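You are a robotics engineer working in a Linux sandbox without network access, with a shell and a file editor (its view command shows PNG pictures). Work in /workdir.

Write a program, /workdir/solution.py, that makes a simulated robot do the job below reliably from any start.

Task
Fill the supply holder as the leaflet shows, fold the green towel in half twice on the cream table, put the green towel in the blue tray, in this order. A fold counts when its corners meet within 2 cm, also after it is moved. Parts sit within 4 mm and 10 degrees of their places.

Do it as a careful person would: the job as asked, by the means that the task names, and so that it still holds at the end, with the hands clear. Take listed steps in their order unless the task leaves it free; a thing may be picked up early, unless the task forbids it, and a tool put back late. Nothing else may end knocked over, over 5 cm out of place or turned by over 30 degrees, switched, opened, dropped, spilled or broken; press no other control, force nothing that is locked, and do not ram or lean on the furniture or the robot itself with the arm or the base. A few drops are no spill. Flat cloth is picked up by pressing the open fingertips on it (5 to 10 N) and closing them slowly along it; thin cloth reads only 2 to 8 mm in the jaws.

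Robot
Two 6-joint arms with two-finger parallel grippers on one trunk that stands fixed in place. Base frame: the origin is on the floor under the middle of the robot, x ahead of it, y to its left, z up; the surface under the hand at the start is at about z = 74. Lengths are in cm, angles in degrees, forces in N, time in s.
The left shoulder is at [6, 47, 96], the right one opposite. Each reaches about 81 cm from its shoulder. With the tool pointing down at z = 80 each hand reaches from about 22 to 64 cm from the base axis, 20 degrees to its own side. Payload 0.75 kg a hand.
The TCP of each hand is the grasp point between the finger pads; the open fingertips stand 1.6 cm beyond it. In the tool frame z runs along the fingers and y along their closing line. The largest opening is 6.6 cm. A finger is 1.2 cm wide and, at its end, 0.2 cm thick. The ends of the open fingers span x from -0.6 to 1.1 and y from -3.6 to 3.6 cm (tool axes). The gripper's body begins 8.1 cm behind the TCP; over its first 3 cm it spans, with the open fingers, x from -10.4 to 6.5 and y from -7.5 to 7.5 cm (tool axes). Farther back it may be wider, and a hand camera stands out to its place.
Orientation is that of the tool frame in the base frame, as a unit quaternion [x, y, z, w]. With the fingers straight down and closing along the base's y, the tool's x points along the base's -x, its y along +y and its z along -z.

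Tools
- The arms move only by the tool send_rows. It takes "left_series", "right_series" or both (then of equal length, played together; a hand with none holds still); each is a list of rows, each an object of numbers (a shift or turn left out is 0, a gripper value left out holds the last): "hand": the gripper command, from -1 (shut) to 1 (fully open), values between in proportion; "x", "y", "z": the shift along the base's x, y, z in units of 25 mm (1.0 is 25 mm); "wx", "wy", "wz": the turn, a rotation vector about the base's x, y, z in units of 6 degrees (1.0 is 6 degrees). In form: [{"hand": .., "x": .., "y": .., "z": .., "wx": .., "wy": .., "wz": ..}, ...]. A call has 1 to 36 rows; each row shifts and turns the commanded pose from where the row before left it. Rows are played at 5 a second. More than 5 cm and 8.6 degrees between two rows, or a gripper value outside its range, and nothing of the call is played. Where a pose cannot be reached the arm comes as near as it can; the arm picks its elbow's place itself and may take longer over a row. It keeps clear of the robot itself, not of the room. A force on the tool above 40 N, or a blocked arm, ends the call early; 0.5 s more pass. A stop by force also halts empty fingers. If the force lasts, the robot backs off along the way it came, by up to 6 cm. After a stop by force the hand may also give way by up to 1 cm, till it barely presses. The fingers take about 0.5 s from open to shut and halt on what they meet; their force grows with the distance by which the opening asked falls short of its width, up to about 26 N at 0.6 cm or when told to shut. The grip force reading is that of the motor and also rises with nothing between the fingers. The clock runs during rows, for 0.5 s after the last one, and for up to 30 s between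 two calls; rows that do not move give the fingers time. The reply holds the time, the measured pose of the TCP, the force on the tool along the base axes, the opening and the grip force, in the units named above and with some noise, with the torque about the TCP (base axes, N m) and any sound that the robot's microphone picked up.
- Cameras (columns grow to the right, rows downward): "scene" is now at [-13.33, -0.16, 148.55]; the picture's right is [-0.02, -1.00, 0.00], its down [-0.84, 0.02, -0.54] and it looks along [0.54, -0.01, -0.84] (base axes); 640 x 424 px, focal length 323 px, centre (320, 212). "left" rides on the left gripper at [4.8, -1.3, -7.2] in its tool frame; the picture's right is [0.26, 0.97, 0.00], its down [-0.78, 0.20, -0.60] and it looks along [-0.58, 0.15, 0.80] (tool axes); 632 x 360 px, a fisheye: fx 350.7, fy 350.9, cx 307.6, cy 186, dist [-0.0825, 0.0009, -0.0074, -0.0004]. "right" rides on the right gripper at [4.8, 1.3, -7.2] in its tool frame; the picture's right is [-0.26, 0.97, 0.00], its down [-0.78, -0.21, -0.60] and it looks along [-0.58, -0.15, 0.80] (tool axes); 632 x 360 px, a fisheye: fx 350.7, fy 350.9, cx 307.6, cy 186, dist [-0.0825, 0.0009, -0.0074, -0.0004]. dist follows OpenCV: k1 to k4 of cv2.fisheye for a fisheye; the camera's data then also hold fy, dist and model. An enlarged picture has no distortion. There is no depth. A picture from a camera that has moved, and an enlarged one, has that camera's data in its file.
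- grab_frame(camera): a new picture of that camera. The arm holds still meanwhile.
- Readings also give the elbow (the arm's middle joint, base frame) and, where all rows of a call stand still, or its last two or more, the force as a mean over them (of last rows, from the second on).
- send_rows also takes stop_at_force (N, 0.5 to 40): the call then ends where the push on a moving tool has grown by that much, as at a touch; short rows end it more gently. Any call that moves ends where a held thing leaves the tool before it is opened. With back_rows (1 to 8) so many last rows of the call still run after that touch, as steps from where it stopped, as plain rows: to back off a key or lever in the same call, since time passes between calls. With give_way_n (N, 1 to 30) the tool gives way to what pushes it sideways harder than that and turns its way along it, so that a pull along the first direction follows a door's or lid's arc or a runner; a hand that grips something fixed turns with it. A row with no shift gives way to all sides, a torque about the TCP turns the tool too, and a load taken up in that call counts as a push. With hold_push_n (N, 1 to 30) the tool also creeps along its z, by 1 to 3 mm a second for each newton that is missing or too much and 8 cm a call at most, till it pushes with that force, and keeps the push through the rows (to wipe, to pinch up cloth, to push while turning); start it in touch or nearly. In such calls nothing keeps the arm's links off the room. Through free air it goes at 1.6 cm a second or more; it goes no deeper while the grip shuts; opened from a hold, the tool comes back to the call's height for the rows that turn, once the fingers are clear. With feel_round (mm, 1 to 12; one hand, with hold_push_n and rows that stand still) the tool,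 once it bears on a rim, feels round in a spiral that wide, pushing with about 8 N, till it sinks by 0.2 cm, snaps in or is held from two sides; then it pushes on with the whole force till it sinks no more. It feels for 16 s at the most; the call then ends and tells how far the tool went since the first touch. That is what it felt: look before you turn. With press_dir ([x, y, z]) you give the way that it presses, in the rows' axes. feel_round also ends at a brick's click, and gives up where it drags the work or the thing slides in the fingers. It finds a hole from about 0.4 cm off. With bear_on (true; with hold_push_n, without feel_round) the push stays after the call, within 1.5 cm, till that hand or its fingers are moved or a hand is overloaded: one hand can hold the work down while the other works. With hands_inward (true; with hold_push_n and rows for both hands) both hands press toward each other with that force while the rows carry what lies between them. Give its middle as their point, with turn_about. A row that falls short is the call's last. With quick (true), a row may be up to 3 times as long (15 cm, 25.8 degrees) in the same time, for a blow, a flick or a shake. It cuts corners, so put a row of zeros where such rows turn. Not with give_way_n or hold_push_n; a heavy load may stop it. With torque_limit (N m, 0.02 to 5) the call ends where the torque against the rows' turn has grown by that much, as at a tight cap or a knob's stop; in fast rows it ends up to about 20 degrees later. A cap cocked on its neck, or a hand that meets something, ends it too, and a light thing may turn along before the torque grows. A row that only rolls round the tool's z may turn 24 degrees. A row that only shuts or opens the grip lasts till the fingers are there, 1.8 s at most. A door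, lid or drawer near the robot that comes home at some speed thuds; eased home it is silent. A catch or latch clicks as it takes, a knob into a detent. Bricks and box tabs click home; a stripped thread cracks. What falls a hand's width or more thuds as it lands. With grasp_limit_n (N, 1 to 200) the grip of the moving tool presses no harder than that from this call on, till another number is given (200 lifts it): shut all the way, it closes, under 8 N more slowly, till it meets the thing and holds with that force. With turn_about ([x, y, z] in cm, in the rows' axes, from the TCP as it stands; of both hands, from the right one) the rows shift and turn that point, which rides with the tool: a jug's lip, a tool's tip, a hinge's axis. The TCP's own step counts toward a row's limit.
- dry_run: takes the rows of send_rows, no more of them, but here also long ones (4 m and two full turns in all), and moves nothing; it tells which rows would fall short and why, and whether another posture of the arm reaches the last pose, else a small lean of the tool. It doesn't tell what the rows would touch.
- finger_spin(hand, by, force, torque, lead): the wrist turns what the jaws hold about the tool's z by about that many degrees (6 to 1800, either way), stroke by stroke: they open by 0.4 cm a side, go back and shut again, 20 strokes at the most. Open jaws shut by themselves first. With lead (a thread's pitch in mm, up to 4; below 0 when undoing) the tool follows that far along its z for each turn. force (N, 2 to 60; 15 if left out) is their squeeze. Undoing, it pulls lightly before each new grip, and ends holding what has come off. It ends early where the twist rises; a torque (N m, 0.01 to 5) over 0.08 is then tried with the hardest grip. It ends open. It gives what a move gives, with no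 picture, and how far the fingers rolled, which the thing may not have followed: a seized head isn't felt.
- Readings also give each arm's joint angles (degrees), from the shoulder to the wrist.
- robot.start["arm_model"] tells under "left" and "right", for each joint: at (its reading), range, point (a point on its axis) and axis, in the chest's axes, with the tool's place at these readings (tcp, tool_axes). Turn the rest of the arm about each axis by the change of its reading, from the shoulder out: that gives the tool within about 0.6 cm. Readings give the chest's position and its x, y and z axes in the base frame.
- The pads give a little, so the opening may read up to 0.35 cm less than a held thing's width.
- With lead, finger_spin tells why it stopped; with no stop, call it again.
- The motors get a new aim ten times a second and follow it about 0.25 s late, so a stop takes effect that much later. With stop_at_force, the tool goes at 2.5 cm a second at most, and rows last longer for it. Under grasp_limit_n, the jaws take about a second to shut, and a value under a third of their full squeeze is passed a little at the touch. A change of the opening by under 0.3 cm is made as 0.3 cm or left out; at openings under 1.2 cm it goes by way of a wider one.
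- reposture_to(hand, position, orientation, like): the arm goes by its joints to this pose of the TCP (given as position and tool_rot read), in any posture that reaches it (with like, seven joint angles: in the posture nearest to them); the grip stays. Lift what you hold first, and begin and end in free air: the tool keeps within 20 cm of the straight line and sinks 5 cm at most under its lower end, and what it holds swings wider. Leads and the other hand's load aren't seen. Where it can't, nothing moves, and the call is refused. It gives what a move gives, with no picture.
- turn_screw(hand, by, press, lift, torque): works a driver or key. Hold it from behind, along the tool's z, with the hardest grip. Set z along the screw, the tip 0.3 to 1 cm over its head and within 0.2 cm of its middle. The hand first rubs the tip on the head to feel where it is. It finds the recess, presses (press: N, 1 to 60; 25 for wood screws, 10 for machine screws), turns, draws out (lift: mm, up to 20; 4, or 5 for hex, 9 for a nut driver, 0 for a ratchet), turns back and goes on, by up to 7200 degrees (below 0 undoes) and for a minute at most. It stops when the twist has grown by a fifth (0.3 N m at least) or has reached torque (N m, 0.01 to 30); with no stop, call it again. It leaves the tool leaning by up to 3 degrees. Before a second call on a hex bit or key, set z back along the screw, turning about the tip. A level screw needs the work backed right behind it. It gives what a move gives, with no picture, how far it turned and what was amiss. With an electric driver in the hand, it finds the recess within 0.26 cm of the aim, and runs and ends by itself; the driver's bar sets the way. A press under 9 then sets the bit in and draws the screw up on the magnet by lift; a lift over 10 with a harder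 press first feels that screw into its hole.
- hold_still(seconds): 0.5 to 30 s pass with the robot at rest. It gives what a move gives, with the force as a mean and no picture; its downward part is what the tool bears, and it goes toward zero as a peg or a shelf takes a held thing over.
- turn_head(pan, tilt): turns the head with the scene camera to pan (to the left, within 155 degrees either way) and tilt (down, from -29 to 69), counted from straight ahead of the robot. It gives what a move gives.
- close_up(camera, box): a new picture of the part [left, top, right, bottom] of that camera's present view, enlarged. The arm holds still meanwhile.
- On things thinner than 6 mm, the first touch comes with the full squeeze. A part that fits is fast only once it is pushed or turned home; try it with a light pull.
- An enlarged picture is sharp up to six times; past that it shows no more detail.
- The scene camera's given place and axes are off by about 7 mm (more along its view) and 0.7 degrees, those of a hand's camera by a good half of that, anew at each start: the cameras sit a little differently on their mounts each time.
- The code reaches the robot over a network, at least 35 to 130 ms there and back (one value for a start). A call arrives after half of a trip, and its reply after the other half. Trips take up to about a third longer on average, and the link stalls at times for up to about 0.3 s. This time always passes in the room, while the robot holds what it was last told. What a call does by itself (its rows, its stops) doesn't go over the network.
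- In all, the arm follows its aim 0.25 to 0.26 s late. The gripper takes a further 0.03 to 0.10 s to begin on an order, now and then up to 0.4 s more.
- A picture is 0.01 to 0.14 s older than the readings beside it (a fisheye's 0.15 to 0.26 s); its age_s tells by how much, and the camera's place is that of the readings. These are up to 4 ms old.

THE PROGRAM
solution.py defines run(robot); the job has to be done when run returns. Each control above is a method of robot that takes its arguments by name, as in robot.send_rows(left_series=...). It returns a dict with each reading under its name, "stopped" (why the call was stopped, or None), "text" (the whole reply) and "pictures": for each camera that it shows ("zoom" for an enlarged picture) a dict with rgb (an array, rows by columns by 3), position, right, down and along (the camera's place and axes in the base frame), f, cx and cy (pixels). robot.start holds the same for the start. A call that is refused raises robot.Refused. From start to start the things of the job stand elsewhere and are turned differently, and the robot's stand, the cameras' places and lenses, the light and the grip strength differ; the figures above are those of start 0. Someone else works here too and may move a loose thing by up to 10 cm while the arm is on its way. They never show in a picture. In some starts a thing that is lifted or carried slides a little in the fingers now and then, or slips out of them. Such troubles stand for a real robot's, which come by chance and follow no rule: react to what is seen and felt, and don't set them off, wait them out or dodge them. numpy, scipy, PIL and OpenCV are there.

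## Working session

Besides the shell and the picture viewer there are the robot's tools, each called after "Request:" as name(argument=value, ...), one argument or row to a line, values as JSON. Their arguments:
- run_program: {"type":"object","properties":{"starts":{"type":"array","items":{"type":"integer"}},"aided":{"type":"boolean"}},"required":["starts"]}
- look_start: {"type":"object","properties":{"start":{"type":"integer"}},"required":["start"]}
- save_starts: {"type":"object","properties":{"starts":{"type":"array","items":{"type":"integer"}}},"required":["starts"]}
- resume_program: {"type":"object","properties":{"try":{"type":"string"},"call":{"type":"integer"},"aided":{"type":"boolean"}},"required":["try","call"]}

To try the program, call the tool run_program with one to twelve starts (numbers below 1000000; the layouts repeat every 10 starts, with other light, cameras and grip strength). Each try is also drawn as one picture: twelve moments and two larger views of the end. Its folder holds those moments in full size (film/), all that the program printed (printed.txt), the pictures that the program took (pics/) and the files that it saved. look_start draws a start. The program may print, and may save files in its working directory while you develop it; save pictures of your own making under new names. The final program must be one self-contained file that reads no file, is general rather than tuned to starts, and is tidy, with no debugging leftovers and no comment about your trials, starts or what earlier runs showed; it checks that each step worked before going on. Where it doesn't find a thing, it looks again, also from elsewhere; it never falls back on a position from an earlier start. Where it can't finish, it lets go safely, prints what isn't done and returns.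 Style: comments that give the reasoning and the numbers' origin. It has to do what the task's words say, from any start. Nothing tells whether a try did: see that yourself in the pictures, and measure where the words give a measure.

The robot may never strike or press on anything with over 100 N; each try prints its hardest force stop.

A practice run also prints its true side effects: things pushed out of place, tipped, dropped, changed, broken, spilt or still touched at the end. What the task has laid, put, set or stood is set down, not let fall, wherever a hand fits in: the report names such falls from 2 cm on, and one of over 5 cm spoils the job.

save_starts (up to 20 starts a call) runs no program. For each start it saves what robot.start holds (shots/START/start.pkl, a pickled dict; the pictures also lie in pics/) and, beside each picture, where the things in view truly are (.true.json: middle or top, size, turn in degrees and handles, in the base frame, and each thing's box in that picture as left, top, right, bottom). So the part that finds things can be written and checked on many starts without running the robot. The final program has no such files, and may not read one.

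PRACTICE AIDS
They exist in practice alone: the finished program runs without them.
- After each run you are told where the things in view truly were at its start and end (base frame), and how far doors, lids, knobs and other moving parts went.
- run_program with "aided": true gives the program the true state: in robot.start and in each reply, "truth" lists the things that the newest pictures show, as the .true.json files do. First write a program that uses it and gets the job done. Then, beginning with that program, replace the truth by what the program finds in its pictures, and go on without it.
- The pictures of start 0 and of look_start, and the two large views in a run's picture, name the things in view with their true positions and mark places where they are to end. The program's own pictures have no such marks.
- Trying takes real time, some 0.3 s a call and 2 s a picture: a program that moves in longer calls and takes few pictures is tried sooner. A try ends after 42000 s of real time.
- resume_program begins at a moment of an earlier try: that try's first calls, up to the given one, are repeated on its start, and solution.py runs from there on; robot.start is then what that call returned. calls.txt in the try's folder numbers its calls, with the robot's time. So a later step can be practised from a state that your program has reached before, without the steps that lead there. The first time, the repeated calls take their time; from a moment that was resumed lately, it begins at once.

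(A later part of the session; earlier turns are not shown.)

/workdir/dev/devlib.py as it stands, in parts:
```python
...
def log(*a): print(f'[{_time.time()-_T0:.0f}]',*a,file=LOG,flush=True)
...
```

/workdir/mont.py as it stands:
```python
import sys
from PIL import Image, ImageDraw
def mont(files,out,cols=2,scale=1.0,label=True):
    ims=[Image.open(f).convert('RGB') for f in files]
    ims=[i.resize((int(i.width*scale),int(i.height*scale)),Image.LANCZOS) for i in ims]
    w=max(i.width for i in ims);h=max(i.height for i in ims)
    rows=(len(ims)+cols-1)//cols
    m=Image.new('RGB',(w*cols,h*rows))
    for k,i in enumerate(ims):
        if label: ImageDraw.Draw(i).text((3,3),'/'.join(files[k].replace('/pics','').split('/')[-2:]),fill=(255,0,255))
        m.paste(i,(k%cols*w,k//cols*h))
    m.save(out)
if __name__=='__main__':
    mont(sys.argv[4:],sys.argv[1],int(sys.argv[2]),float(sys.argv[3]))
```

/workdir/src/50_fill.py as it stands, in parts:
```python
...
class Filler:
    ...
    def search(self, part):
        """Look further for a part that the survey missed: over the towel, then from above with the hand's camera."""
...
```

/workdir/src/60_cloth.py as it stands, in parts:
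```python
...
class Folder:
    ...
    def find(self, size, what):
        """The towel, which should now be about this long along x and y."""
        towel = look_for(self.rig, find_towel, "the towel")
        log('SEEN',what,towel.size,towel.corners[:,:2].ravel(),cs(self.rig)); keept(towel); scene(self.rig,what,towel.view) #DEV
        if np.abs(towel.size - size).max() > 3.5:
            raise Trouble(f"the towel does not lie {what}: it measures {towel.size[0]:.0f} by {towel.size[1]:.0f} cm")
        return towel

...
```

Request:
run_program(
  starts=[402,404,405,406,408,409,410,413],
  aided=true,
)

```text
start 402: the program ran to its end; ended at 382 s after 277 calls; force stops 0; side effects: none; picture: runs/093_start402/film.png
truly, at the start (base frame, cm): green wire spool middle [55.9, 51.4, 75.5], turned 69.0 degrees; red wire spool middle [49.5, 28.3, 75.5], turned -66.0 degrees; black wire spool middle [38.4, 42.5, 75.5], turned -151.0 degrees; glue bottle middle [38.4, 33.8, 77.9], turned 65.0 degrees; blue fuse jar middle [33.7, 53.8, 76.1], turned 80.0 degrees; yellow grease pot middle [43.2, 53.1, 75.6], turned -28.0 degrees; green towel middle [51.9, 0.5, 74.1], its own corners [[34.6, 18.9, 74.1], [40.8, -20.8, 74.1], [68.3, -17.5, 74.1], [62.1, 22.1, 74.1]], 100% lying open; cream table top [65.0, 1.5, 74.0], turned -90.0 degrees; towel tray top [50.0, -33.0, 74.4], turned -90.0 degrees; blue tray middle [50.0, -33.0, 75.7], turned -90.0 degrees; leaflet middle [80.6, 33.0, 87.3], turned -103.0 degrees
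truly, at the end (base frame, cm): green wire spool middle [63.3, 28.7, 76.3], turned 73.0 degrees; red wire spool middle [63.3, 43.2, 76.3], turned -66.0 degrees; black wire spool middle [63.3, 36.0, 76.3], turned -19.0 degrees; glue bottle middle [57.0, 43.8, 77.2], turned 83.0 degrees; blue fuse jar middle [48.5, 42.4, 76.1], turned 86.0 degrees; yellow grease pot middle [57.0, 28.9, 76.4], turned -28.0 degrees; green towel middle [51.9, 0.5, 74.1], its own corners [[34.6, 18.9, 74.1], [40.8, -20.8, 74.1], [68.3, -17.5, 74.1], [62.1, 22.1, 74.1]], 100% lying open; cream table top [65.0, 1.5, 74.0], turned -90.0 degrees; towel tray top [50.0, -33.0, 74.4], turned -90.0 degrees
Setback: the black spool is not in the fingers.
Setback: the glue bottle is not in the fingers.
Setback: the fuse jar is not in the fingers.
Setback: the hand's camera does not recognise the fuse jar.
Setback: the hand's camera does not recognise the fuse jar.
Setback: the hand's camera does not recognise the fuse jar.
Setback: the hand's camera does not recognise the fuse jar.
Setback: the hand's camera does not recognise the fuse jar.
Stopped: the hand's camera does not recognise the fuse jar. Not done: fill the holder; fold the towel once; fold it again; put it in the tray.

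start 404: the program ran to its end; ended at 87 s after 52 calls; force stops 0; side effects: none; picture: runs/093_start404/film.png
truly, at the start (base frame, cm): green wire spool middle [44.1, 29.9, 75.5], turned 84.0 degrees; red wire spool middle [34.8, 27.6, 75.5], turned 148.0 degrees; black wire spool middle [34.0, 43.8, 75.5], turned 72.0 degrees; glue bottle middle [42.9, 53.7, 77.9], turned -149.0 degrees; blue fuse jar middle [55.1, 51.4, 76.1], turned 86.0 degrees; yellow grease pot middle [30.4, 36.1, 75.6], turned 148.0 degrees; green towel middle [47.6, -1.1, 74.1], its own corners [[31.8, 18.6, 74.1], [34.8, -21.4, 74.1], [62.5, -20.3, 74.1], [59.5, 19.7, 74.1]], 100% lying open; cream table top [60.0, 1.5, 74.0], turned -90.0 degrees; towel tray top [45.0, -33.0, 74.4], turned -90.0 degrees; blue tray middle [45.0, -33.0, 75.7], turned -90.0 degrees
truly, at the end (base frame, cm): green wire spool middle [44.1, 29.9, 75.5], turned 84.0 degrees; red wire spool middle [71.6, 63.1, 75.4], turned -90.0 degrees; black wire spool middle [34.0, 43.8, 75.5], turned 72.0 degrees; glue bottle middle [42.9, 53.7, 77.9], turned -149.0 degrees; blue fuse jar middle [55.1, 51.4, 76.1], turned 86.0 degrees; yellow grease pot middle [30.4, 36.1, 75.6], turned 148.0 degrees; green towel middle [47.6, -1.1, 74.1], its own corners [[31.8, 18.6, 74.1], [34.8, -21.4, 74.1], [62.5, -20.3, 74.1], [59.5, 19.7, 74.1]], 100% lying open; cream table top [60.0, 1.5, 74.0], turned -90.0 degrees; towel tray top [45.0, -33.0, 74.4], turned -90.0 degrees; blue tray middle [45.0, -33.0, 75.7], turned -90.0 degrees
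Setback: the red spool is no longer where it was.
Setback: the red spool is not in the fingers.
Stopped: the red spool is out of reach. Not done: fill the holder; fold the towel once; fold it again; put it in the tray.

start 405: the program ran to its end; ended at 370 s after 278 calls; force stops 0; side effects: none; picture: runs/093_start405/film.png
truly, at the start (base frame, cm): green wire spool middle [48.8, 53.8, 75.5], turned -96.0 degrees; red wire spool middle [43.5, 30.4, 75.5], turned 112.0 degrees; black wire spool middle [36.6, 29.2, 75.5], turned -179.0 degrees; glue bottle middle [39.0, 47.2, 77.9], turned -130.0 degrees; blue fuse jar middle [27.7, 30.0, 76.1], turned -71.0 degrees; yellow grease pot middle [38.1, 39.0, 75.6], turned 31.0 degrees; green towel middle [50.7, 0.0, 74.1], its own corners [[35.8, 20.4, 74.1], [37.0, -19.7, 74.1], [64.7, -19.9, 74.1], [63.5, 20.2, 74.1]], 100% lying open; cream table top [60.0, 1.5, 74.0], turned -90.0 degrees; towel tray top [45.0, -33.0, 74.4], turned -90.0 degrees; blue tray middle [45.0, -33.0, 75.7], turned -90.0 degrees
truly, at the end (base frame, cm): 
Setback: the black spool is not in the fingers.
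Setback: the grease pot is not in the fingers.
Setback: the fuse jar is not in the fingers.
Stopped: fill only. Not done: fold the towel once; fold it again; put it in the tray.

start 406: the program ran to its end; ended at 174 s after 123 calls; force stops 0; side effects: none; picture: runs/093_start406/film.png
truly, at the start (base frame, cm): green wire spool middle [37.6, 50.0, 75.5], turned 9.0 degrees; red wire spool middle [33.7, 41.1, 75.5], turned 110.0 degrees; black wire spool middle [39.0, 30.3, 75.5], turned -22.0 degrees; glue bottle middle [30.3, 33.9, 77.9], turned 122.0 degrees; blue fuse jar middle [26.6, 51.7, 76.1], turned -160.0 degrees; yellow grease pot middle [26.2, 41.6, 75.6], turned 119.0 degrees; green towel middle [43.9, 1.6, 74.1], its own corners [[30.1, 22.7, 74.1], [29.3, -17.4, 74.1], [57.0, -19.0, 74.1], [57.8, 21.1, 74.1]], 100% lying open; cream table top [55.0, 1.5, 74.0], turned -90.0 degrees; towel tray top [40.0, -33.0, 74.4], turned -90.0 degrees; blue tray middle [40.0, -33.0, 75.7], turned -90.0 degrees; leaflet middle [71.9, 22.1, 87.3], turned -93.0 degrees
truly, at the end (base frame, cm): green wire spool middle [50.7, 39.6, 77.3], turned -7.0 degrees; red wire spool middle [53.2, 43.3, 76.3], turned 108.0 degrees; black wire spool middle [53.3, 35.9, 76.3], turned -22.0 degrees; glue bottle middle [30.3, 33.9, 77.9], turned 122.0 degrees; blue fuse jar middle [26.6, 51.7, 76.1], turned -160.0 degrees; yellow grease pot middle [26.2, 41.6, 75.6], turned 119.0 degrees; green towel middle [43.9, 1.6, 74.1], its own corners [[30.1, 22.7, 74.1], [29.3, -17.4, 74.1], [57.0, -19.0, 74.1], [57.8, 21.1, 74.1]], 100% lying open; cream table top [55.0, 1.5, 74.0], turned -90.0 degrees; towel tray top [40.0, -33.0, 74.4],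 turned -90.0 degrees; blue tray middle [40.0, -33.0, 75.7], turned -90.0 degrees
Setback: the green spool is not in the fingers.
Setback: the green spool is out of reach.
Setback: the green spool is out of reach.
Setback: the green spool is out of reach.
Setback: the green spool is out of reach.
Setback: the green spool is out of reach.
Stopped: the green spool is out of reach. Not done: fill the holder; fold the towel once; fold it again; put it in the tray.

start 408: the program ran to its end; ended at 461 s after 355 calls; force stops 0; side effects: none; picture: runs/093_start408/film.png
truly, at the start (base frame, cm): green wire spool middle [39.7, 51.2, 75.5], turned 84.0 degrees; red wire spool middle [38.2, 42.1, 75.5], turned 133.0 degrees; black wire spool middle [41.4, 32.9, 75.5], turned 86.0 degrees; glue bottle middle [31.3, 30.3, 77.9], turned 83.0 degrees; blue fuse jar middle [29.2, 47.0, 76.1], turned -40.0 degrees; yellow grease pot middle [50.6, 53.5, 75.6], turned 106.0 degrees; green towel middle [48.8, 1.0, 74.1], its own corners [[30.9, 18.8, 74.1], [38.3, -20.6, 74.1], [65.7, -16.5, 74.1], [58.3, 22.9, 74.1]], 100% lying open; cream table top [60.0, 1.5, 74.0], turned -90.0 degrees; towel tray top [45.0, -33.0, 74.4], turned -90.0 degrees; leaflet middle [74.4, 31.2, 87.3], turned -90.0 degrees
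truly, at the end (base frame, cm): green wire spool middle [58.3, 28.7, 76.3], turned 76.0 degrees; red wire spool middle [58.3, 43.1, 76.3], turned 134.0 degrees; black wire spool middle [58.2, 35.9, 76.3], turned 90.0 degrees; glue bottle middle [52.0, 43.2, 78.7], turned 151.0 degrees; blue fuse jar middle [51.8, 35.9, 76.9], turned -35.0 degrees; yellow grease pot middle [52.1, 28.8, 76.4], turned 104.0 degrees; green towel middle [48.8, 1.0, 74.1], its own corners [[30.9, 18.8, 74.1], [38.3, -20.6, 74.1], [65.7, -16.5, 74.1], [58.3, 22.9, 74.1]], 100% lying open; cream table top [60.0, 1.5, 74.0], turned -90.0 degrees; towel tray top [45.0, -33.0, 74.4], turned -90.0 degrees; blue tray middle [45.0, -33.0, 75.7], turned -90.0 degrees
Setback: the green spool is not in the fingers.
Setback: the glue bottle is not in the fingers.
Setback: the hand's camera does not recognise the glue bottle.
Setback: the glue bottle does not stand upright yet.
Setback: the fuse jar is not in the fingers.
Stopped: fill only. Not done: fold the towel once; fold it again; put it in the tray.

start 409: the program ran to its end; ended at 328 s after 240 calls; force stops 0; side effects: none; picture: runs/093_start409/film.png
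truly, at the start (base frame, cm): green wire spool middle [34.6, 45.2, 75.5], turned -155.0 degrees; red wire spool middle [45.6, 41.2, 75.5], turned 103.0 degrees; black wire spool middle [43.0, 30.3, 75.5], turned 171.0 degrees; glue bottle middle [30.0, 38.4, 77.9], turned 22.0 degrees; blue fuse jar middle [39.7, 55.8, 76.1], turned 141.0 degrees; yellow grease pot middle [34.4, 28.7, 75.6], turned -28.0 degrees; green towel middle [44.9, -0.4, 74.1], its own corners [[27.9, 18.3, 74.1], [33.4, -21.4, 74.1], [60.9, -18.7, 74.1], [55.5, 21.0, 74.1]], 100% lying open; cream table top [60.0, 1.5, 74.0], turned -90.0 degrees; towel tray top [45.0, -33.0, 74.4], turned -90.0 degrees; blue tray middle [45.0, -33.0, 75.7], turned -90.0 degrees
truly, at the end (base frame, cm): green wire spool middle [58.2, 28.8, 76.3], turned -156.0 degrees; red wire spool middle [58.2, 43.2, 76.3], turned 103.0 degrees; black wire spool middle [58.2, 36.0, 76.3], turned 170.0 degrees; glue bottle middle [52.0, 43.2, 78.7], turned -22.0 degrees; blue fuse jar middle [52.0, 35.9, 76.9], turned 141.0 degrees; yellow grease pot middle [52.1, 28.8, 76.4], turned -31.0 degrees; green towel middle [44.9, -0.4, 74.1], its own corners [[27.9, 18.3, 74.1], [33.4, -21.4, 74.1], [60.9, -18.7, 74.1], [55.5, 21.0, 74.1]], 100% lying open; cream table top [60.0, 1.5, 74.0], turned -90.0 degrees; towel tray top [45.0, -33.0, 74.4], turned -90.0 degrees; blue tray middle [45.0, -33.0, 75.7], turned -90.0 degrees
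Setback: the green spool is not in the fingers.
Setback: the glue bottle is not in the fingers.
Setback: the grease pot is not in the fingers.
Stopped: fill only. Not done: fold the towel once; fold it again; put it in the tray.

start 410: the program ran to its end; ended at 409 s after 303 calls; force stops 0; side effects: none; picture: runs/093_start410/film.png
truly, at the start (base frame, cm): green wire spool middle [43.4, 43.1, 75.5], turned -92.0 degrees; red wire spool middle [40.3, 54.5, 75.5], turned -176.0 degrees; black wire spool middle [36.3, 27.5, 75.5], turned -26.0 degrees; glue bottle middle [49.8, 50.3, 77.9], turned -51.0 degrees; blue fuse jar middle [36.3, 34.7, 76.1], turned -118.0 degrees; yellow grease pot middle [34.6, 42.6, 75.6], turned 12.0 degrees; green towel middle [42.1, 2.2, 74.1], its own corners [[26.1, 21.8, 74.1], [29.5, -18.2, 74.1], [57.2, -16.9, 74.1], [53.8, 23.0, 74.1]], 100% lying open; cream table top [60.0, 1.5, 74.0], turned -90.0 degrees; towel tray top [45.0, -33.0, 74.4], turned -90.0 degrees
truly, at the end (base frame, cm): green wire spool middle [58.2, 28.8, 76.3], turned -93.0 degrees; red wire spool middle [58.3, 43.1, 76.3], turned -176.0 degrees; black wire spool middle [58.2, 35.9, 76.3], turned 37.0 degrees; glue bottle middle [52.0, 43.2, 78.7], turned -53.0 degrees; blue fuse jar middle [52.0, 35.9, 76.9], turned -125.0 degrees; yellow grease pot middle [51.9, 28.8, 76.4], turned 13.0 degrees; green towel middle [42.1, 2.2, 74.1], its own corners [[26.1, 21.8, 74.1], [29.5, -18.2, 74.1], [57.2, -16.9, 74.1], [53.8, 23.0, 74.1]], 100% lying open; cream table top [60.0, 1.5, 74.0], turned -90.0 degrees; towel tray top [45.0, -33.0, 74.4], turned -90.0 degrees; blue tray middle [45.0, -33.0, 75.7], turned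 -90.0 degrees
Setback: the black spool is not in the fingers.
Setback: the black spool does not stand upright yet.
Setback: the grease pot is not in the fingers.
Setback: the fuse jar is not in the fingers.
Stopped: fill only. Not done: fold the towel once; fold it again; put it in the tray.

start 413: the program ran to its end; ended at 417 s after 304 calls; force stops 0; side effects: none; picture: runs/093_start413/film.png
truly, at the start (base frame, cm): green wire spool middle [32.6, 54.3, 75.5], turned -175.0 degrees; red wire spool middle [37.7, 35.2, 75.5], turned -91.0 degrees; black wire spool middle [39.2, 27.8, 75.5], turned 89.0 degrees; glue bottle middle [47.2, 51.1, 77.9], turned -42.0 degrees; blue fuse jar middle [44.4, 42.1, 76.1], turned -132.0 degrees; yellow grease pot middle [30.3, 42.2, 75.6], turned -99.0 degrees; green towel middle [46.2, -1.3, 74.1], its own corners [[30.3, 18.3, 74.1], [33.5, -21.7, 74.1], [61.2, -20.5, 74.1], [58.0, 19.5, 74.1]], 100% lying open; cream table top [60.0, 1.5, 74.0], turned -90.0 degrees; towel tray top [45.0, -33.0, 74.4], turned -90.0 degrees; blue tray middle [45.0, -33.0, 75.7], turned -90.0 degrees; leaflet middle [75.8, 21.1, 87.3], turned -91.0 degrees
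truly, at the end (base frame, cm): green wire spool middle [58.3, 28.8, 76.3], turned -175.0 degrees; red wire spool middle [58.3, 43.2, 76.3], turned -72.0 degrees; black wire spool middle [58.3, 35.9, 76.3], turned 55.0 degrees; glue bottle middle [52.0, 43.2, 78.7], turned -42.0 degrees; blue fuse jar middle [52.0, 36.0, 76.9], turned -131.0 degrees; yellow grease pot middle [52.0, 28.7, 76.4], turned -59.0 degrees; green towel middle [46.2, -1.3, 74.1], its own corners [[30.3, 18.3, 74.1], [33.5, -21.7, 74.1], [61.2, -20.5, 74.1], [58.0, 19.5, 74.1]], 100% lying open; cream table top [60.0, 1.5, 74.0], turned -90.0 degrees; towel tray top [45.0, -33.0, 74.4], turned -90.0 degrees; blue tray middle [45.0, -33.0, 75.7], turned -90.0 degrees
Setback: the black spool is not in the fingers.
Setback: the black spool does not stand upright yet.
Setback: the grease pot is not in the fingers.
Setback: the fuse jar is not in the fingers.
Stopped: fill only. Not done: fold the towel once; fold it again; put it in the tray.
```

```bash
cd /workdir; cat > dev/rs.sh <<'EOF'
#!/bin/bash
# rescue summary of run folders
for r in "$@"; do echo "#### $r"; python3 - $r/log.txt <<'P'
import sys,re
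last=''
for l in open(sys.argv[1]):
    l=re.sub(r'^\[\d+\] ','',l.rstrip()); l=re.sub(r"np\.\w+64|'|, 'foot_top_z': \[[^\]]*\]",'',l); l=re.sub(r' +',' ',l)
    if l.startswith(' fallen'): last=l; continue
    if l.startswith(' true') and last: print(last[:150]); last=''
    if re.match(r'\w+ \w+ (\[|None)',l) and not l.startswith('CHECK') and not re.search(r'\] \d$',l): print(l,'|',last[last.find('[('):][:130] if last else ''); last=''; continue
    if l.startswith(('INJ','SETB','TRUE','TROU',' true',' regrip',' stood',' RETRY','VAR')) or 'seen None' in l: print(l[:200])
P
done
EOF
dev/rs.sh runs/093_start402 runs/093_start404 runs/093_start406
```

```text
#### runs/093_start402
VAR {black spool: np.str_(tilt), fuse jar: np.str_(tilt), glue bottle: np.str_(tilt)}
TRUE [] set()
INJECT black spool tilt 0.6
SETBACK the black spool is not in the fingers
TRUE [(black, [47.2, 38.1, 75.5], 180)] set()
INJECT glue bottle tilt 0.9
SETBACK the glue bottle is not in the fingers
glue bottle None 90 | [(0.86), (0.79), (0.77)] [((0.39), [-0.0, -1.0, -0.0]), ((0.36), [-0.3, -0.9, 0.2]), ((0.31), [0.2, -1.0, 0.0])] [57.65 44.68 76.6
TRUE [(black, [63.3, 36.0, 76.3], 180), (glue , [55.8, 41.1, 77.8], 70)] {glue bottle}
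 fallen glue bottle 185 [(0.93), (0.91), (0.9)] [((0.33), [-0.3, -0.9, 0.3]), ((0.27), [0.2, 1.0, -0.0]), ((0.2), [-1.0, 0.3, -0.1])] [56.38 43.02 77.
 true {centre: [55.8, 41.1, 77.8], yaw: -1.0, tilt: 70} tool [ -0. 0. -90.83]
 fallen glue bottle 125 [(0.97), (0.96), (0.9)] [((0.4), [-0.3, -0.9, 0.3]), ((0.35), [0.3, 1.0, -0.0]), ((0.31), [0.4, 0.9, 0.1])] [56.31 43.02 77.66
 true {centre: [55.8, 41.1, 77.8], yaw: -1.0, tilt: 70} tool [ 19.37 13.2 -109.18]
 regrip 2.84 3.0 [-0. 0.06 -0.2 ] tool [ 19.47 13.08 -109.39] ((50), (0.23504954648151613))
 stood [-0.07 0.06 0.31] [44.81 37.02 77.36] [ -51.78 -29.89 -111.03]
 true {centre: [44.3, 35.6, 78.0], yaw: 25.0, tilt: 4}
TRUE [(black, [63.3, 36.0, 76.3], 180)] set()
INJECT fuse jar tilt 0.9
SETBACK the fuse jar is not in the fingers
fuse jar None None | [(0.62), (0.58), (0.55)] [((0.25), [-0.7, 0.7, 0.0]), ((0.15), [-0.0, -0.8, -0.6]), ((0.12), [0.5, -0.8, 0.0])] [54.42 62.2 76.59]
TRUE [(black, [63.3, 36.0, 76.3], 180), (glue , [57.0, 43.8, 77.2], 100), (fuse , [48.5, 42.4, 76.1], 180)] set()
 fallen fuse jar 0 [] [] None
 true {centre: [48.5, 42.4, 76.1], yaw: 86.0, tilt: 180} tool [-29.71 31.5 75.59]
SETBACK the hands camera does not recognise the fuse jar
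fuse jar None None | [(0.62), (0.58), (0.56)] [((0.24), [-0.7, 0.7, 0.0]), ((0.16), [-0.0, -0.8, -0.6]), ((0.12), [0.7, 0.7, -0.0])] [54.4 62.17 76.58]
TRUE [(black, [63.3, 36.0, 76.3], 180), (glue , [57.0, 43.8, 77.2], 100), (fuse , [48.5, 42.4, 76.1], 180)] {fuse jar}
 fallen fuse jar 0 [] [] None
 true {centre: [48.5, 42.4, 76.1], yaw: 86.0, tilt: 180} tool [-29.73 31.49 75.58]
SETBACK the hands camera does not recognise the fuse jar
fuse jar None None | [(0.61), (0.58), (0.56)] [((0.26), [-0.7, 0.7, 0.0]), ((0.16), [-0.0, -0.8, -0.6]), ((0.13), [0.7, 0.7, -0.0])] [54.41 62.19 76.58
TRUE [(black, [63.3, 36.0, 76.3], 180), (glue , [57.0, 43.8, 77.2], 100), (fuse , [48.5, 42.4, 76.1], 180)] {fuse jar}
 fallen fuse jar 0 [] [] None
 true {centre: [48.5, 42.4, 76.1], yaw: 86.0, tilt: 180} tool [-29.77 31.45 75.56]
SETBACK the hands camera does not recognise the fuse jar
fuse jar None None | [(0.62), (0.58), (0.56)] [((0.25), [-0.7, 0.7, 0.0]), ((0.15), [0.0, -0.8, -0.6]), ((0.12), [0.6, -0.8, -0.1])] [54.42 62.2 76.59]
TRUE [(black, [63.3, 36.0, 76.3], 180), (glue , [57.0, 43.8, 77.2], 100), (fuse , [48.5, 42.4, 76.1], 180)] {fuse jar}
 fallen fuse jar 0 [] [] None
 true {centre: [48.5, 42.4, 76.1], yaw: 86.0, tilt: 180} tool [-29.78 31.44 75.55]
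SETBACK the hands camera does not recognise the fuse jar
fuse jar None None | [(0.63), (0.58), (0.56)] [((0.26), [-0.7, 0.7, 0.0]), ((0.15), [-0.0, -0.8, -0.6]), ((0.12), [0.6, -0.8, -0.1])] [54.41 62.18 76.5
TRUE [(black, [63.3, 36.0, 76.3], 180), (glue , [57.0, 43.8, 77.2], 100), (fuse , [48.5, 42.4, 76.1], 180)] {fuse jar}
 fallen fuse jar 0 [] [] None
 true {centre: [48.5, 42.4, 76.1], yaw: 86.0, tilt: 180} tool [-29.72 31.49 75.58]
SETBACK the hands camera does not recognise the fuse jar
fuse jar None None | [(0.63), (0.58), (0.55)] [((0.26), [-0.7, 0.7, 0.0]), ((0.17), [0.6, -0.8, -0.1]), ((0.15), [-0.0, -0.8, -0.6])] [54.42 62.19 76.5
TRUE [(black, [63.3, 36.0, 76.3], 180), (glue , [57.0, 43.8, 77.2], 100), (fuse , [48.5, 42.4, 76.1], 180)] {fuse jar}
TROUBLE the hands camera does not recognise the fuse jar
#### runs/093_start404
VAR {red spool: np.str_(tilt), grease pot: np.str_(tilt), fuse jar: np.str_(rim)}
TRUE [] set()
 seen None
SETBACK the red spool is no longer where it was
TRUE [] set()
INJECT red spool tilt 0.9
SETBACK the red spool is not in the fingers
red spool [73.02 63.25 74. ] None | [(0.73), (0.67), (0.67)] [((0.28), [0.0, -0.8, -0.6]), ((0.27), [0.5, -0.9, -0.1]), ((0.24), [0.4, -0.0, 0.9])] [71.6 63.1 76.32]
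TRUE [(red s, [71.6, 63.1, 75.4], 90)] set()
TROUBLE the red spool is out of reach
#### runs/093_start406
VAR {green spool: np.str_(move), glue bottle: np.str_(rim), grease pot: np.str_(move)}
TRUE [] set()
INJECT green spool move 0.9
SETBACK the green spool is not in the fingers
green spool None 10 | [(0.76), (0.69), (0.69)] [((0.45), [0.0, -0.2, 1.0]), ((0.4), [0.5, -0.0, 0.9]), ((0.28), [-1.0, 0.1, -0.0])] [52.92 41.76 75.99]
TRUE [(green, [50.7, 39.6, 77.3], 22)] {green spool}
SETBACK the green spool is out of reach
green spool None 8 | [(0.75), (0.7), (0.69)] [((0.47), [0.1, -0.1, 1.0]), ((0.37), [0.5, -0.0, 0.9]), ((0.26), [-1.0, 0.1, 0.0])] [52.92 41.76 75.99]
TRUE [(green, [50.7, 39.6, 77.3], 22)] {green spool}
SETBACK the green spool is out of reach
green spool None 6 | [(0.75), (0.7), (0.69)] [((0.43), [0.1, -0.1, 1.0]), ((0.38), [0.5, -0.0, 0.9]), ((0.29), [0.4, -0.2, 0.9])] [52.88 41.77 75.99]
TRUE [(green, [50.7, 39.6, 77.3], 22)] {green spool}
 fallen green spool 323 [(0.99), (0.99), (0.99)] [((0.62), [0.2, -0.0, 1.0]), ((0.6), [0.4, -0.0, 0.9]), ((0.55), [0.4, 0.1, 0.9])] [51.8 41.22 77.15]
 true {centre: [50.7, 39.6, 77.3], yaw: -7.0, tilt: 22} tool [-8.06 30.44 50.35]
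SETBACK the green spool is out of reach
green spool None 8 | [(0.75), (0.7), (0.69)] [((0.51), [0.1, -0.1, 1.0]), ((0.35), [0.5, -0.0, 0.9]), ((0.27), [-1.0, 0.1, -0.0])] [52.9 41.76 75.99]
TRUE [(green, [50.7, 39.6, 77.3], 22)] {green spool}
SETBACK the green spool is out of reach
green spool None 8 | [(0.75), (0.69), (0.69)] [((0.54), [0.1, -0.1, 1.0]), ((0.37), [0.5, -0.0, 0.9]), ((0.28), [0.4, -0.2, 0.9])] [52.91 41.77 75.99]
TRUE [(green, [50.7, 39.6, 77.3], 22)] {green spool}
SETBACK the green spool is out of reach
green spool None 8 | [(0.75), (0.7), (0.69)] [((0.49), [0.1, -0.1, 1.0]), ((0.38), [0.5, -0.0, 0.9]), ((0.29), [-1.0, 0.1, 0.0])] [52.9 41.76 75.99]
TRUE [(green, [50.7, 39.6, 77.3], 22)] {green spool}
TROUBLE the green spool is out of reach
```

```bash
cd /workdir && dev/rs.sh runs/093_start405 runs/093_start408 runs/093_start409 runs/093_start410 runs/093_start413 | grep -v "^ fallen\|^VAR\|is not in the fingers\|TRUE \[\] set" | cut -c1-170
```

```text
#### runs/093_start405
INJECT black spool tilt 0.9
black spool None 1 | [(0.92), (0.77), (0.68)] [((0.9), [0.0, -0.0, 1.0]), ((0.31), [0.3, -0.9, -0.0]), ((0.25), [-0.0, -0.4, 0.9])] [56.65 31.07 76.27]
TRUE [(black, [57.2, 32.3, 76.3], 180)] {black spool}
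 true {centre: [57.2, 32.3, 76.3], yaw: 22.0, tilt: 180} tool [-0.57 -9.62 -8.61]
 true {centre: [57.2, 32.3, 76.3], yaw: 22.0, tilt: 180} tool [ 13.12 -70.3 67.91]
 regrip 4.2 4.4 [0.33 0. 0.21] tool [ -0.35 -15. 0.05] ((15), (0.7544652042003548))
 stood [ 0.34 -0.12 0.82] [42.99 29.48 76.38] [ 0. -15. 0.]
 true {centre: [45.0, 30.5, 75.5], yaw: 21.0, tilt: 180}
TRUE [(black, [45.0, 30.5, 75.5], 180)] set()
INJECT grease pot tilt 0.9
grease pot None 5 | [(0.95), (0.82), (0.7)] [((0.61), [-0.1, -0.0, 1.0]), ((0.45), [-0.4, 0.0, 0.9]), ((0.42), [-0.4, -0.3, 0.8])] [52.08 27.84 76.64]
TRUE [] {grease pot}
 true None tool [ 4.48 -3.13 -69.87]
 true None tool [ -0.21 0.05 -30.1 ]
 regrip 4.04 4.3 [-0.08 0.22 0.05] tool [-0.51 0. -0.08] ((-10), (0.6385244432160065))
 stood [-0.13 -0.06 0.27] [43.05 29.48 76.43] [ 0. 10. 0.]
 true None
INJECT fuse jar move 0.3
TROUBLE fill only
#### runs/093_start408
INJECT green spool rim [-0.82 0.28 0. ]
green spool None 67 | [(0.94), (0.67), (0.64)] [((0.57), [-0.7, 0.6, 0.4]), ((0.34), [0.4, -0.9, -0.0]), ((0.27), [-1.0, 0.3, 0.0])] [58.64 31.28 76.31]
TRUE [(green, [56.8, 31.3, 77.4], 67)] {green spool}
 true {centre: [56.8, 31.3, 77.4], yaw: 58.0, tilt: 67} tool [ 8. -15. -46.61]
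 true {centre: [56.8, 31.3, 77.4], yaw: 58.0, tilt: 67} tool [ -9.69 -52.14 -49.12]
 regrip 4.32 4.4 [ 0.1 -0.09 0.13] tool [-12.24 -51.28 -45.12] ((-25), (1.334737359114856))
 stood [-0.11 0.04 0.14] [39.23 41.28 76.16] [ 13.08 22.66 -59.01]
 true {centre: [38.0, 42.7, 75.8], yaw: 61.0, tilt: 9}
INJECT glue bottle tilt 0.3
glue bottle None 87 | [(0.81), (0.81), (0.81)] [((0.42), [-1.0, 0.2, 0.0]), ((0.28), [-1.0, -0.0, 0.1]), ((0.27), [-0.9, 0.4, 0.0])] [40.94 28.81 76.6 ]
TRUE [(glue , [42.4, 29.3, 75.5], 90)] {glue bottle}
 true {centre: [42.4, 29.3, 75.5], yaw: 75.0, tilt: 90} tool [ -6.48 -49.71 -13.38]
 true {centre: [42.4, 29.3, 75.5], yaw: 75.0, tilt: 90} tool [-31.65 17.73 118.02]
SETBACK the hands camera does not recognise the glue bottle
glue bottle None 88 | [(0.81), (0.81), (0.81)] [((0.45), [-1.0, 0.2, 0.0]), ((0.34), [-0.9, 0.4, -0.0]), ((0.27), [-1.0, 0.0, 0.0])] [40.94 28.8 76.6 ]
TRUE [(glue , [42.4, 29.3, 75.5], 90)] {glue bottle}
 true {centre: [42.4, 29.3, 75.5], yaw: 75.0, tilt: 90} tool [ -6.42 -49.72 -13.3 ]
 true {centre: [42.4, 29.3, 75.5], yaw: 75.0, tilt: 90} tool [ 11.35 -51.58 45.79]
 regrip 2.88 3.0 [ 0.03 -0.05 -0.06] tool [ -2.56 -54.81 -16.6 ] ((-35), (0.2891984543434071))
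 stood [ 0.25 -0.28 1.8 ] [39.38 41.67 77.47] [ 6.11 34.64 -19.37]
 true {centre: [38.5, 41.9, 77.9], yaw: -5.0, tilt: 171}
glue bottle None 89 | [(0.96), (0.83), (0.82)] [((0.8), [-1.0, 0.2, 0.0]), ((0.37), [-0.9, 0.4, -0.0]), ((0.35), [1.0, -0.2, -0.0])] [45.89 39.65 76.3 ]
TRUE [(glue , [44.8, 40.7, 75.5], 90)] {glue bottle}
SETBACK the glue bottle does not stand upright yet
glue bottle None 89 | [(0.96), (0.84), (0.82)] [((0.8), [-1.0, 0.2, 0.0]), ((0.34), [1.0, -0.2, -0.0]), ((0.33), [-1.0, 0.1, -0.0])] [45.89 39.65 76.3 ]
TRUE [(glue , [44.8, 40.7, 75.5], 90)] {glue bottle}
 true {centre: [44.8, 40.7, 75.5], yaw: 79.0, tilt: 90} tool [ -2.23 -44.78 -12.3 ]
 true {centre: [44.8, 40.7, 75.5], yaw: 79.0, tilt: 90} tool [ -3.6 -54.7 -12.79]
 regrip 2.88 3.0 [-0.05 -0.07 -0.04] tool [ -3.76 -54.68 -13.14] ((-35), (0.5734088888416385))
 stood [0.1 0.07 0.2 ] [36.71 40.29 77.47] [ 6.11 34.64 -19.37]
 true {centre: [35.7, 40.9, 77.9], yaw: 153.0, tilt: 1}
 RETRY
INJECT fuse jar move 0.6
TROUBLE fill only
#### runs/093_start409
INJECT green spool tilt 0.3
INJECT glue bottle move 0.6
glue bottle None 91 | [(0.87), (0.8), (0.8)] [((0.64), [0.8, -0.5, -0.0]), ((0.62), [0.8, -0.5, -0.0]), ((0.48), [-0.9, 0.5, 0.1])] [41.16 35.36 76.02]
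TRUE [(glue , [43.1, 34.9, 75.5], 90)] {glue bottle}
 true {centre: [43.1, 34.9, 75.5], yaw: 57.0, tilt: 90} tool [ 14.75 24.5 -30.02]
 true {centre: [43.1, 34.9, 75.5], yaw: 57.0, tilt: 90} tool [ 5.71 19.45 -32.56]
 regrip 2.83 3.0 [-0.04 0.01 -0.16] tool [ 5.76 19.44 -32.75] ((50), (20.08638959187901))
 stood [-0.02 -0.03 0.21] [39.14 35.53 77.79] [-34.75 -41.41 -74.52]
 true {centre: [40.4, 34.8, 78.1], yaw: -22.0, tilt: 18}
INJECT grease pot tilt 0.3
TROUBLE fill only
#### runs/093_start410
INJECT black spool rim [ 0.41 -0.62 0. ]
black spool [66.33 38.71 74. ] 90 | [(0.95), (0.78), (0.77)] [((0.78), [-0.2, -1.0, -0.0]), ((0.75), [-0.2, -1.0, -0.0]), ((0.73), [-0.2, -1.0, -0.0])] [63.25 37.78 7
TRUE [(black, [63.1, 35.9, 76.1], 90)] {black spool}
 true {centre: [63.1, 35.9, 76.1], yaw: 166.0, tilt: 90} tool [ -3.18 -29.3 -13.26]
 true {centre: [63.1, 35.9, 76.1], yaw: 166.0, tilt: 90} tool [ -4.6 -23.91 -15.4 ]
 regrip 3.0 3.0 [ 0.01 -0.17 0. ] tool [ -3.91 -19.65 -14.23] ((0), (89.89088392376178))
 stood [0.22 0.16 1.13] [39.78 55.91 76.87] [ 0. 0. -20.]
 true {centre: [41.5, 54.7, 76.2], yaw: 159.0, tilt: 90}
black spool None 90 | [(0.86), (0.78), (0.72)] [((0.69), [-0.3, -0.9, -0.0]), ((0.68), [-0.3, -0.9, -0.0]), ((0.65), [-0.3, -0.9, -0.0])] [40.85 55.81 7
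TRUE [(black, [41.7, 54.6, 76.2], 90)] {black spool}
SETBACK the black spool does not stand upright yet
black spool None 90 | [(0.86), (0.77), (0.72)] [((0.73), [-0.3, -0.9, -0.0]), ((0.71), [-0.3, -0.9, -0.0]), ((0.56), [-0.3, -1.0, 0.0])] [41.23 56.21 75
TRUE [(black, [41.7, 54.6, 76.2], 90)] {black spool}
 true {centre: [41.7, 54.6, 76.2], yaw: 159.0, tilt: 90} tool [ 19.08 13.49 -108.21]
 true {centre: [41.7, 54.6, 76.2], yaw: 159.0, tilt: 90} tool [ 32.51 30.67 -90.03]
 regrip 4.26 4.4 [-0.01 -0. -0.02] tool [ 30.79 18.42 -114.66] ((50), (12.737984169071842))
 stood [ 0.14 -0.02 0.35] [35.86 28.34 76.56] [ 17.43 -47.9 37.39]
 true {centre: [36.9, 27.8, 75.7], yaw: -2.0, tilt: 7}
INJECT grease pot move 0.3
INJECT fuse jar tilt 0.9
fuse jar None 1 | [(1.0), (1.0), (1.0)] [((0.93), [-0.0, 0.0, 1.0]), ((0.6), [-0.8, -0.6, -0.0]), ((0.54), [-0.7, -0.7, -0.0])] [51.75 42.04 76.6 ]
TRUE [(fuse , [50.7, 39.7, 78.1], 0)] {fuse jar}
 true {centre: [50.7, 39.7, 78.1], yaw: -123.0, tilt: 0} tool [ -5.98 -9.16 -79.87]
 true {centre: [50.7, 39.7, 78.1], yaw: -123.0, tilt: 0} tool [ -0.22 0.19 -80. ]
 regrip 3.45 3.6 [ 0.02 0.09 -0.06] tool [ 11.54 4.45 -78.57] ((-15), (1.7224445616302813))
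 stood [-0.01 -0.07 0.22] [39.75 55.61 76.85] [ 10.47 12.48 -79.51]
 true {centre: [40.5, 54.8, 76.3], yaw: -124.0, tilt: 7}
TROUBLE fill only
#### runs/093_start413
INJECT black spool rim [-1.12 0.17 0. ]
black spool None 90 | [(0.82), (0.71), (0.64)] [((0.66), [-0.0, -1.0, 0.0]), ((0.64), [0.0, -1.0, 0.0]), ((0.28), [-0.0, -0.8, -0.6])] [64.24 40.37 76.2
TRUE [(black, [64.0, 40.1, 76.2], 90)] {black spool}
 true {centre: [64.0, 40.1, 76.2], yaw: 0.0, tilt: 90} tool [ -0.07 -30. -0.24]
 true {centre: [64.0, 40.1, 76.2], yaw: 0.0, tilt: 90} tool [ 6.04 -29.38 11.72]
 regrip 3.01 3.0 [ 0.28 -0.05 0.09] tool [ 4.61 -29.66 2.83] ((0), (89.80467959341614))
 stood [0.01 0. 0.86] [37.85 35.57 76.9 ] [0. 0. 0.]
 true {centre: [38.0, 35.3, 76.2], yaw: 2.0, tilt: 93}
black spool None 90 | [(0.91), (0.66), (0.66)] [((0.67), [-0.0, -1.0, -0.0]), ((0.3), [-0.8, -0.1, -0.6]), ((0.19), [-0.1, -0.9, 0.5])] [37.63 35.53 76.
TRUE [(black, [37.9, 35.3, 76.2], 90)] {black spool}
SETBACK the black spool does not stand upright yet
black spool None 90 | [(0.91), (0.66), (0.66)] [((0.63), [-0.0, -1.0, 0.0]), ((0.29), [-0.8, -0.1, -0.6]), ((0.17), [-0.1, -0.9, 0.5])] [37.62 35.53 76.
TRUE [(black, [37.9, 35.3, 76.2], 90)] {black spool}
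 true {centre: [37.9, 35.3, 76.2], yaw: -2.0, tilt: 90} tool [ 31.76 31.03 -87.27]
 true {centre: [37.9, 35.3, 76.2], yaw: -2.0, tilt: 90} tool [ 31.78 31.02 -87.3 ]
 regrip 4.19 4.4 [-0.13 0.16 -0. ] tool [ 31.78 31.02 -87.32] ((50), (0.18327991431481705))
 stood [ 0.29 -0.08 0.32] [39.09 28.73 76.06] [-34.75 -41.41 -74.52]
 true {centre: [39.4, 28.4, 75.5], yaw: 56.0, tilt: 179}
TRUE [(black, [39.4, 28.4, 75.5], 180)] set()
INJECT grease pot tilt 0.9
grease pot None 88 | [(0.99), (0.9), (0.87)] [((0.72), [1.0, -0.0, 0.0]), ((0.66), [1.0, -0.1, 0.0]), ((0.39), [1.0, 0.2, -0.0])] [52.68 29.28 76.02]
TRUE [(black, [58.3, 35.9, 76.3], 180), (greas, [51.8, 28.7, 76.9], 89)] {grease pot}
 true {centre: [51.8, 28.7, 76.9], yaw: -93.0, tilt: 89} tool [ 6.45 -9.17 87.69]
 true {centre: [51.8, 28.7, 76.9], yaw: -93.0, tilt: 89} tool [ 14.08 -17.06 85.91]
 regrip 3.84 4.3 [-0.02 0.08 0.28] tool [ 0.76 19.99 -3.88] ((50), (19.455628067450068))
 stood [-0.08 -0.06 0.25] [38.43 27.9 77.03] [ 8.72 -49.48 18.71]
 true {centre: [40.3, 28.5, 75.7], yaw: -59.0, tilt: 3}
TRUE [(black, [58.3, 35.9, 76.3], 180)] set()
INJECT fuse jar move 0.3
TRUE [(black, [58.3, 35.9, 76.3], 180)] set()
TRUE [(black, [58.3, 35.9, 76.3], 180)] set()
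TROUBLE fill only
```

```bash
cd /workdir && grep -n "seen\|travel" runs/093_start404/log.txt | head; ls runs/093_start402/pics/*.png | tail -32 | xargs -n1 basename | tr '\n' ' '; ls runs/093_start404/k*; python3 mont.py /tmp/m1.jpg 3 1.0 runs/093_start404/k002.jpg runs/093_start404/k003.jpg $(ls runs/093_start402/pics/*zoom.png | tail -3 | head -2) $(ls runs/093_start402/pics/*left.png | tail -2)
```

```text
21:[60]  travel 6.5 [0.03 0.06 0.56] None
22:[62]  seen None
37:[77]  travel 7.0 [-0.22  0.22  0.17] None
38:[79]  seen [-0.02 -0.11  0.11]
42:[87]  travel 7.7 [-0.13 -0.52 -0.76] None
179_left.png 187_zoom.png 188_zoom.png 191_left.png 198_left.png 210_left.png 215_left.png 222_left.png 231_left.png 236_left.png 252_zoom.png 253_zoom.png 254_zoom.png 258_left.png 264_zoom.png 265_zoom.png 266_zoom.png 270_left.png 275_zoom.png 276_zoom.png 277_zoom.png 282_left.png 287_zoom.png 288_zoom.png 289_zoom.png 294_left.png 299_zoom.png 300_zoom.png 301_zoom.png 305_left.png 311_zoom.png 312_zoom.png runs/093_start404/k001.jpg
runs/093_start404/k002.jpg
runs/093_start404/k003.jpg
```

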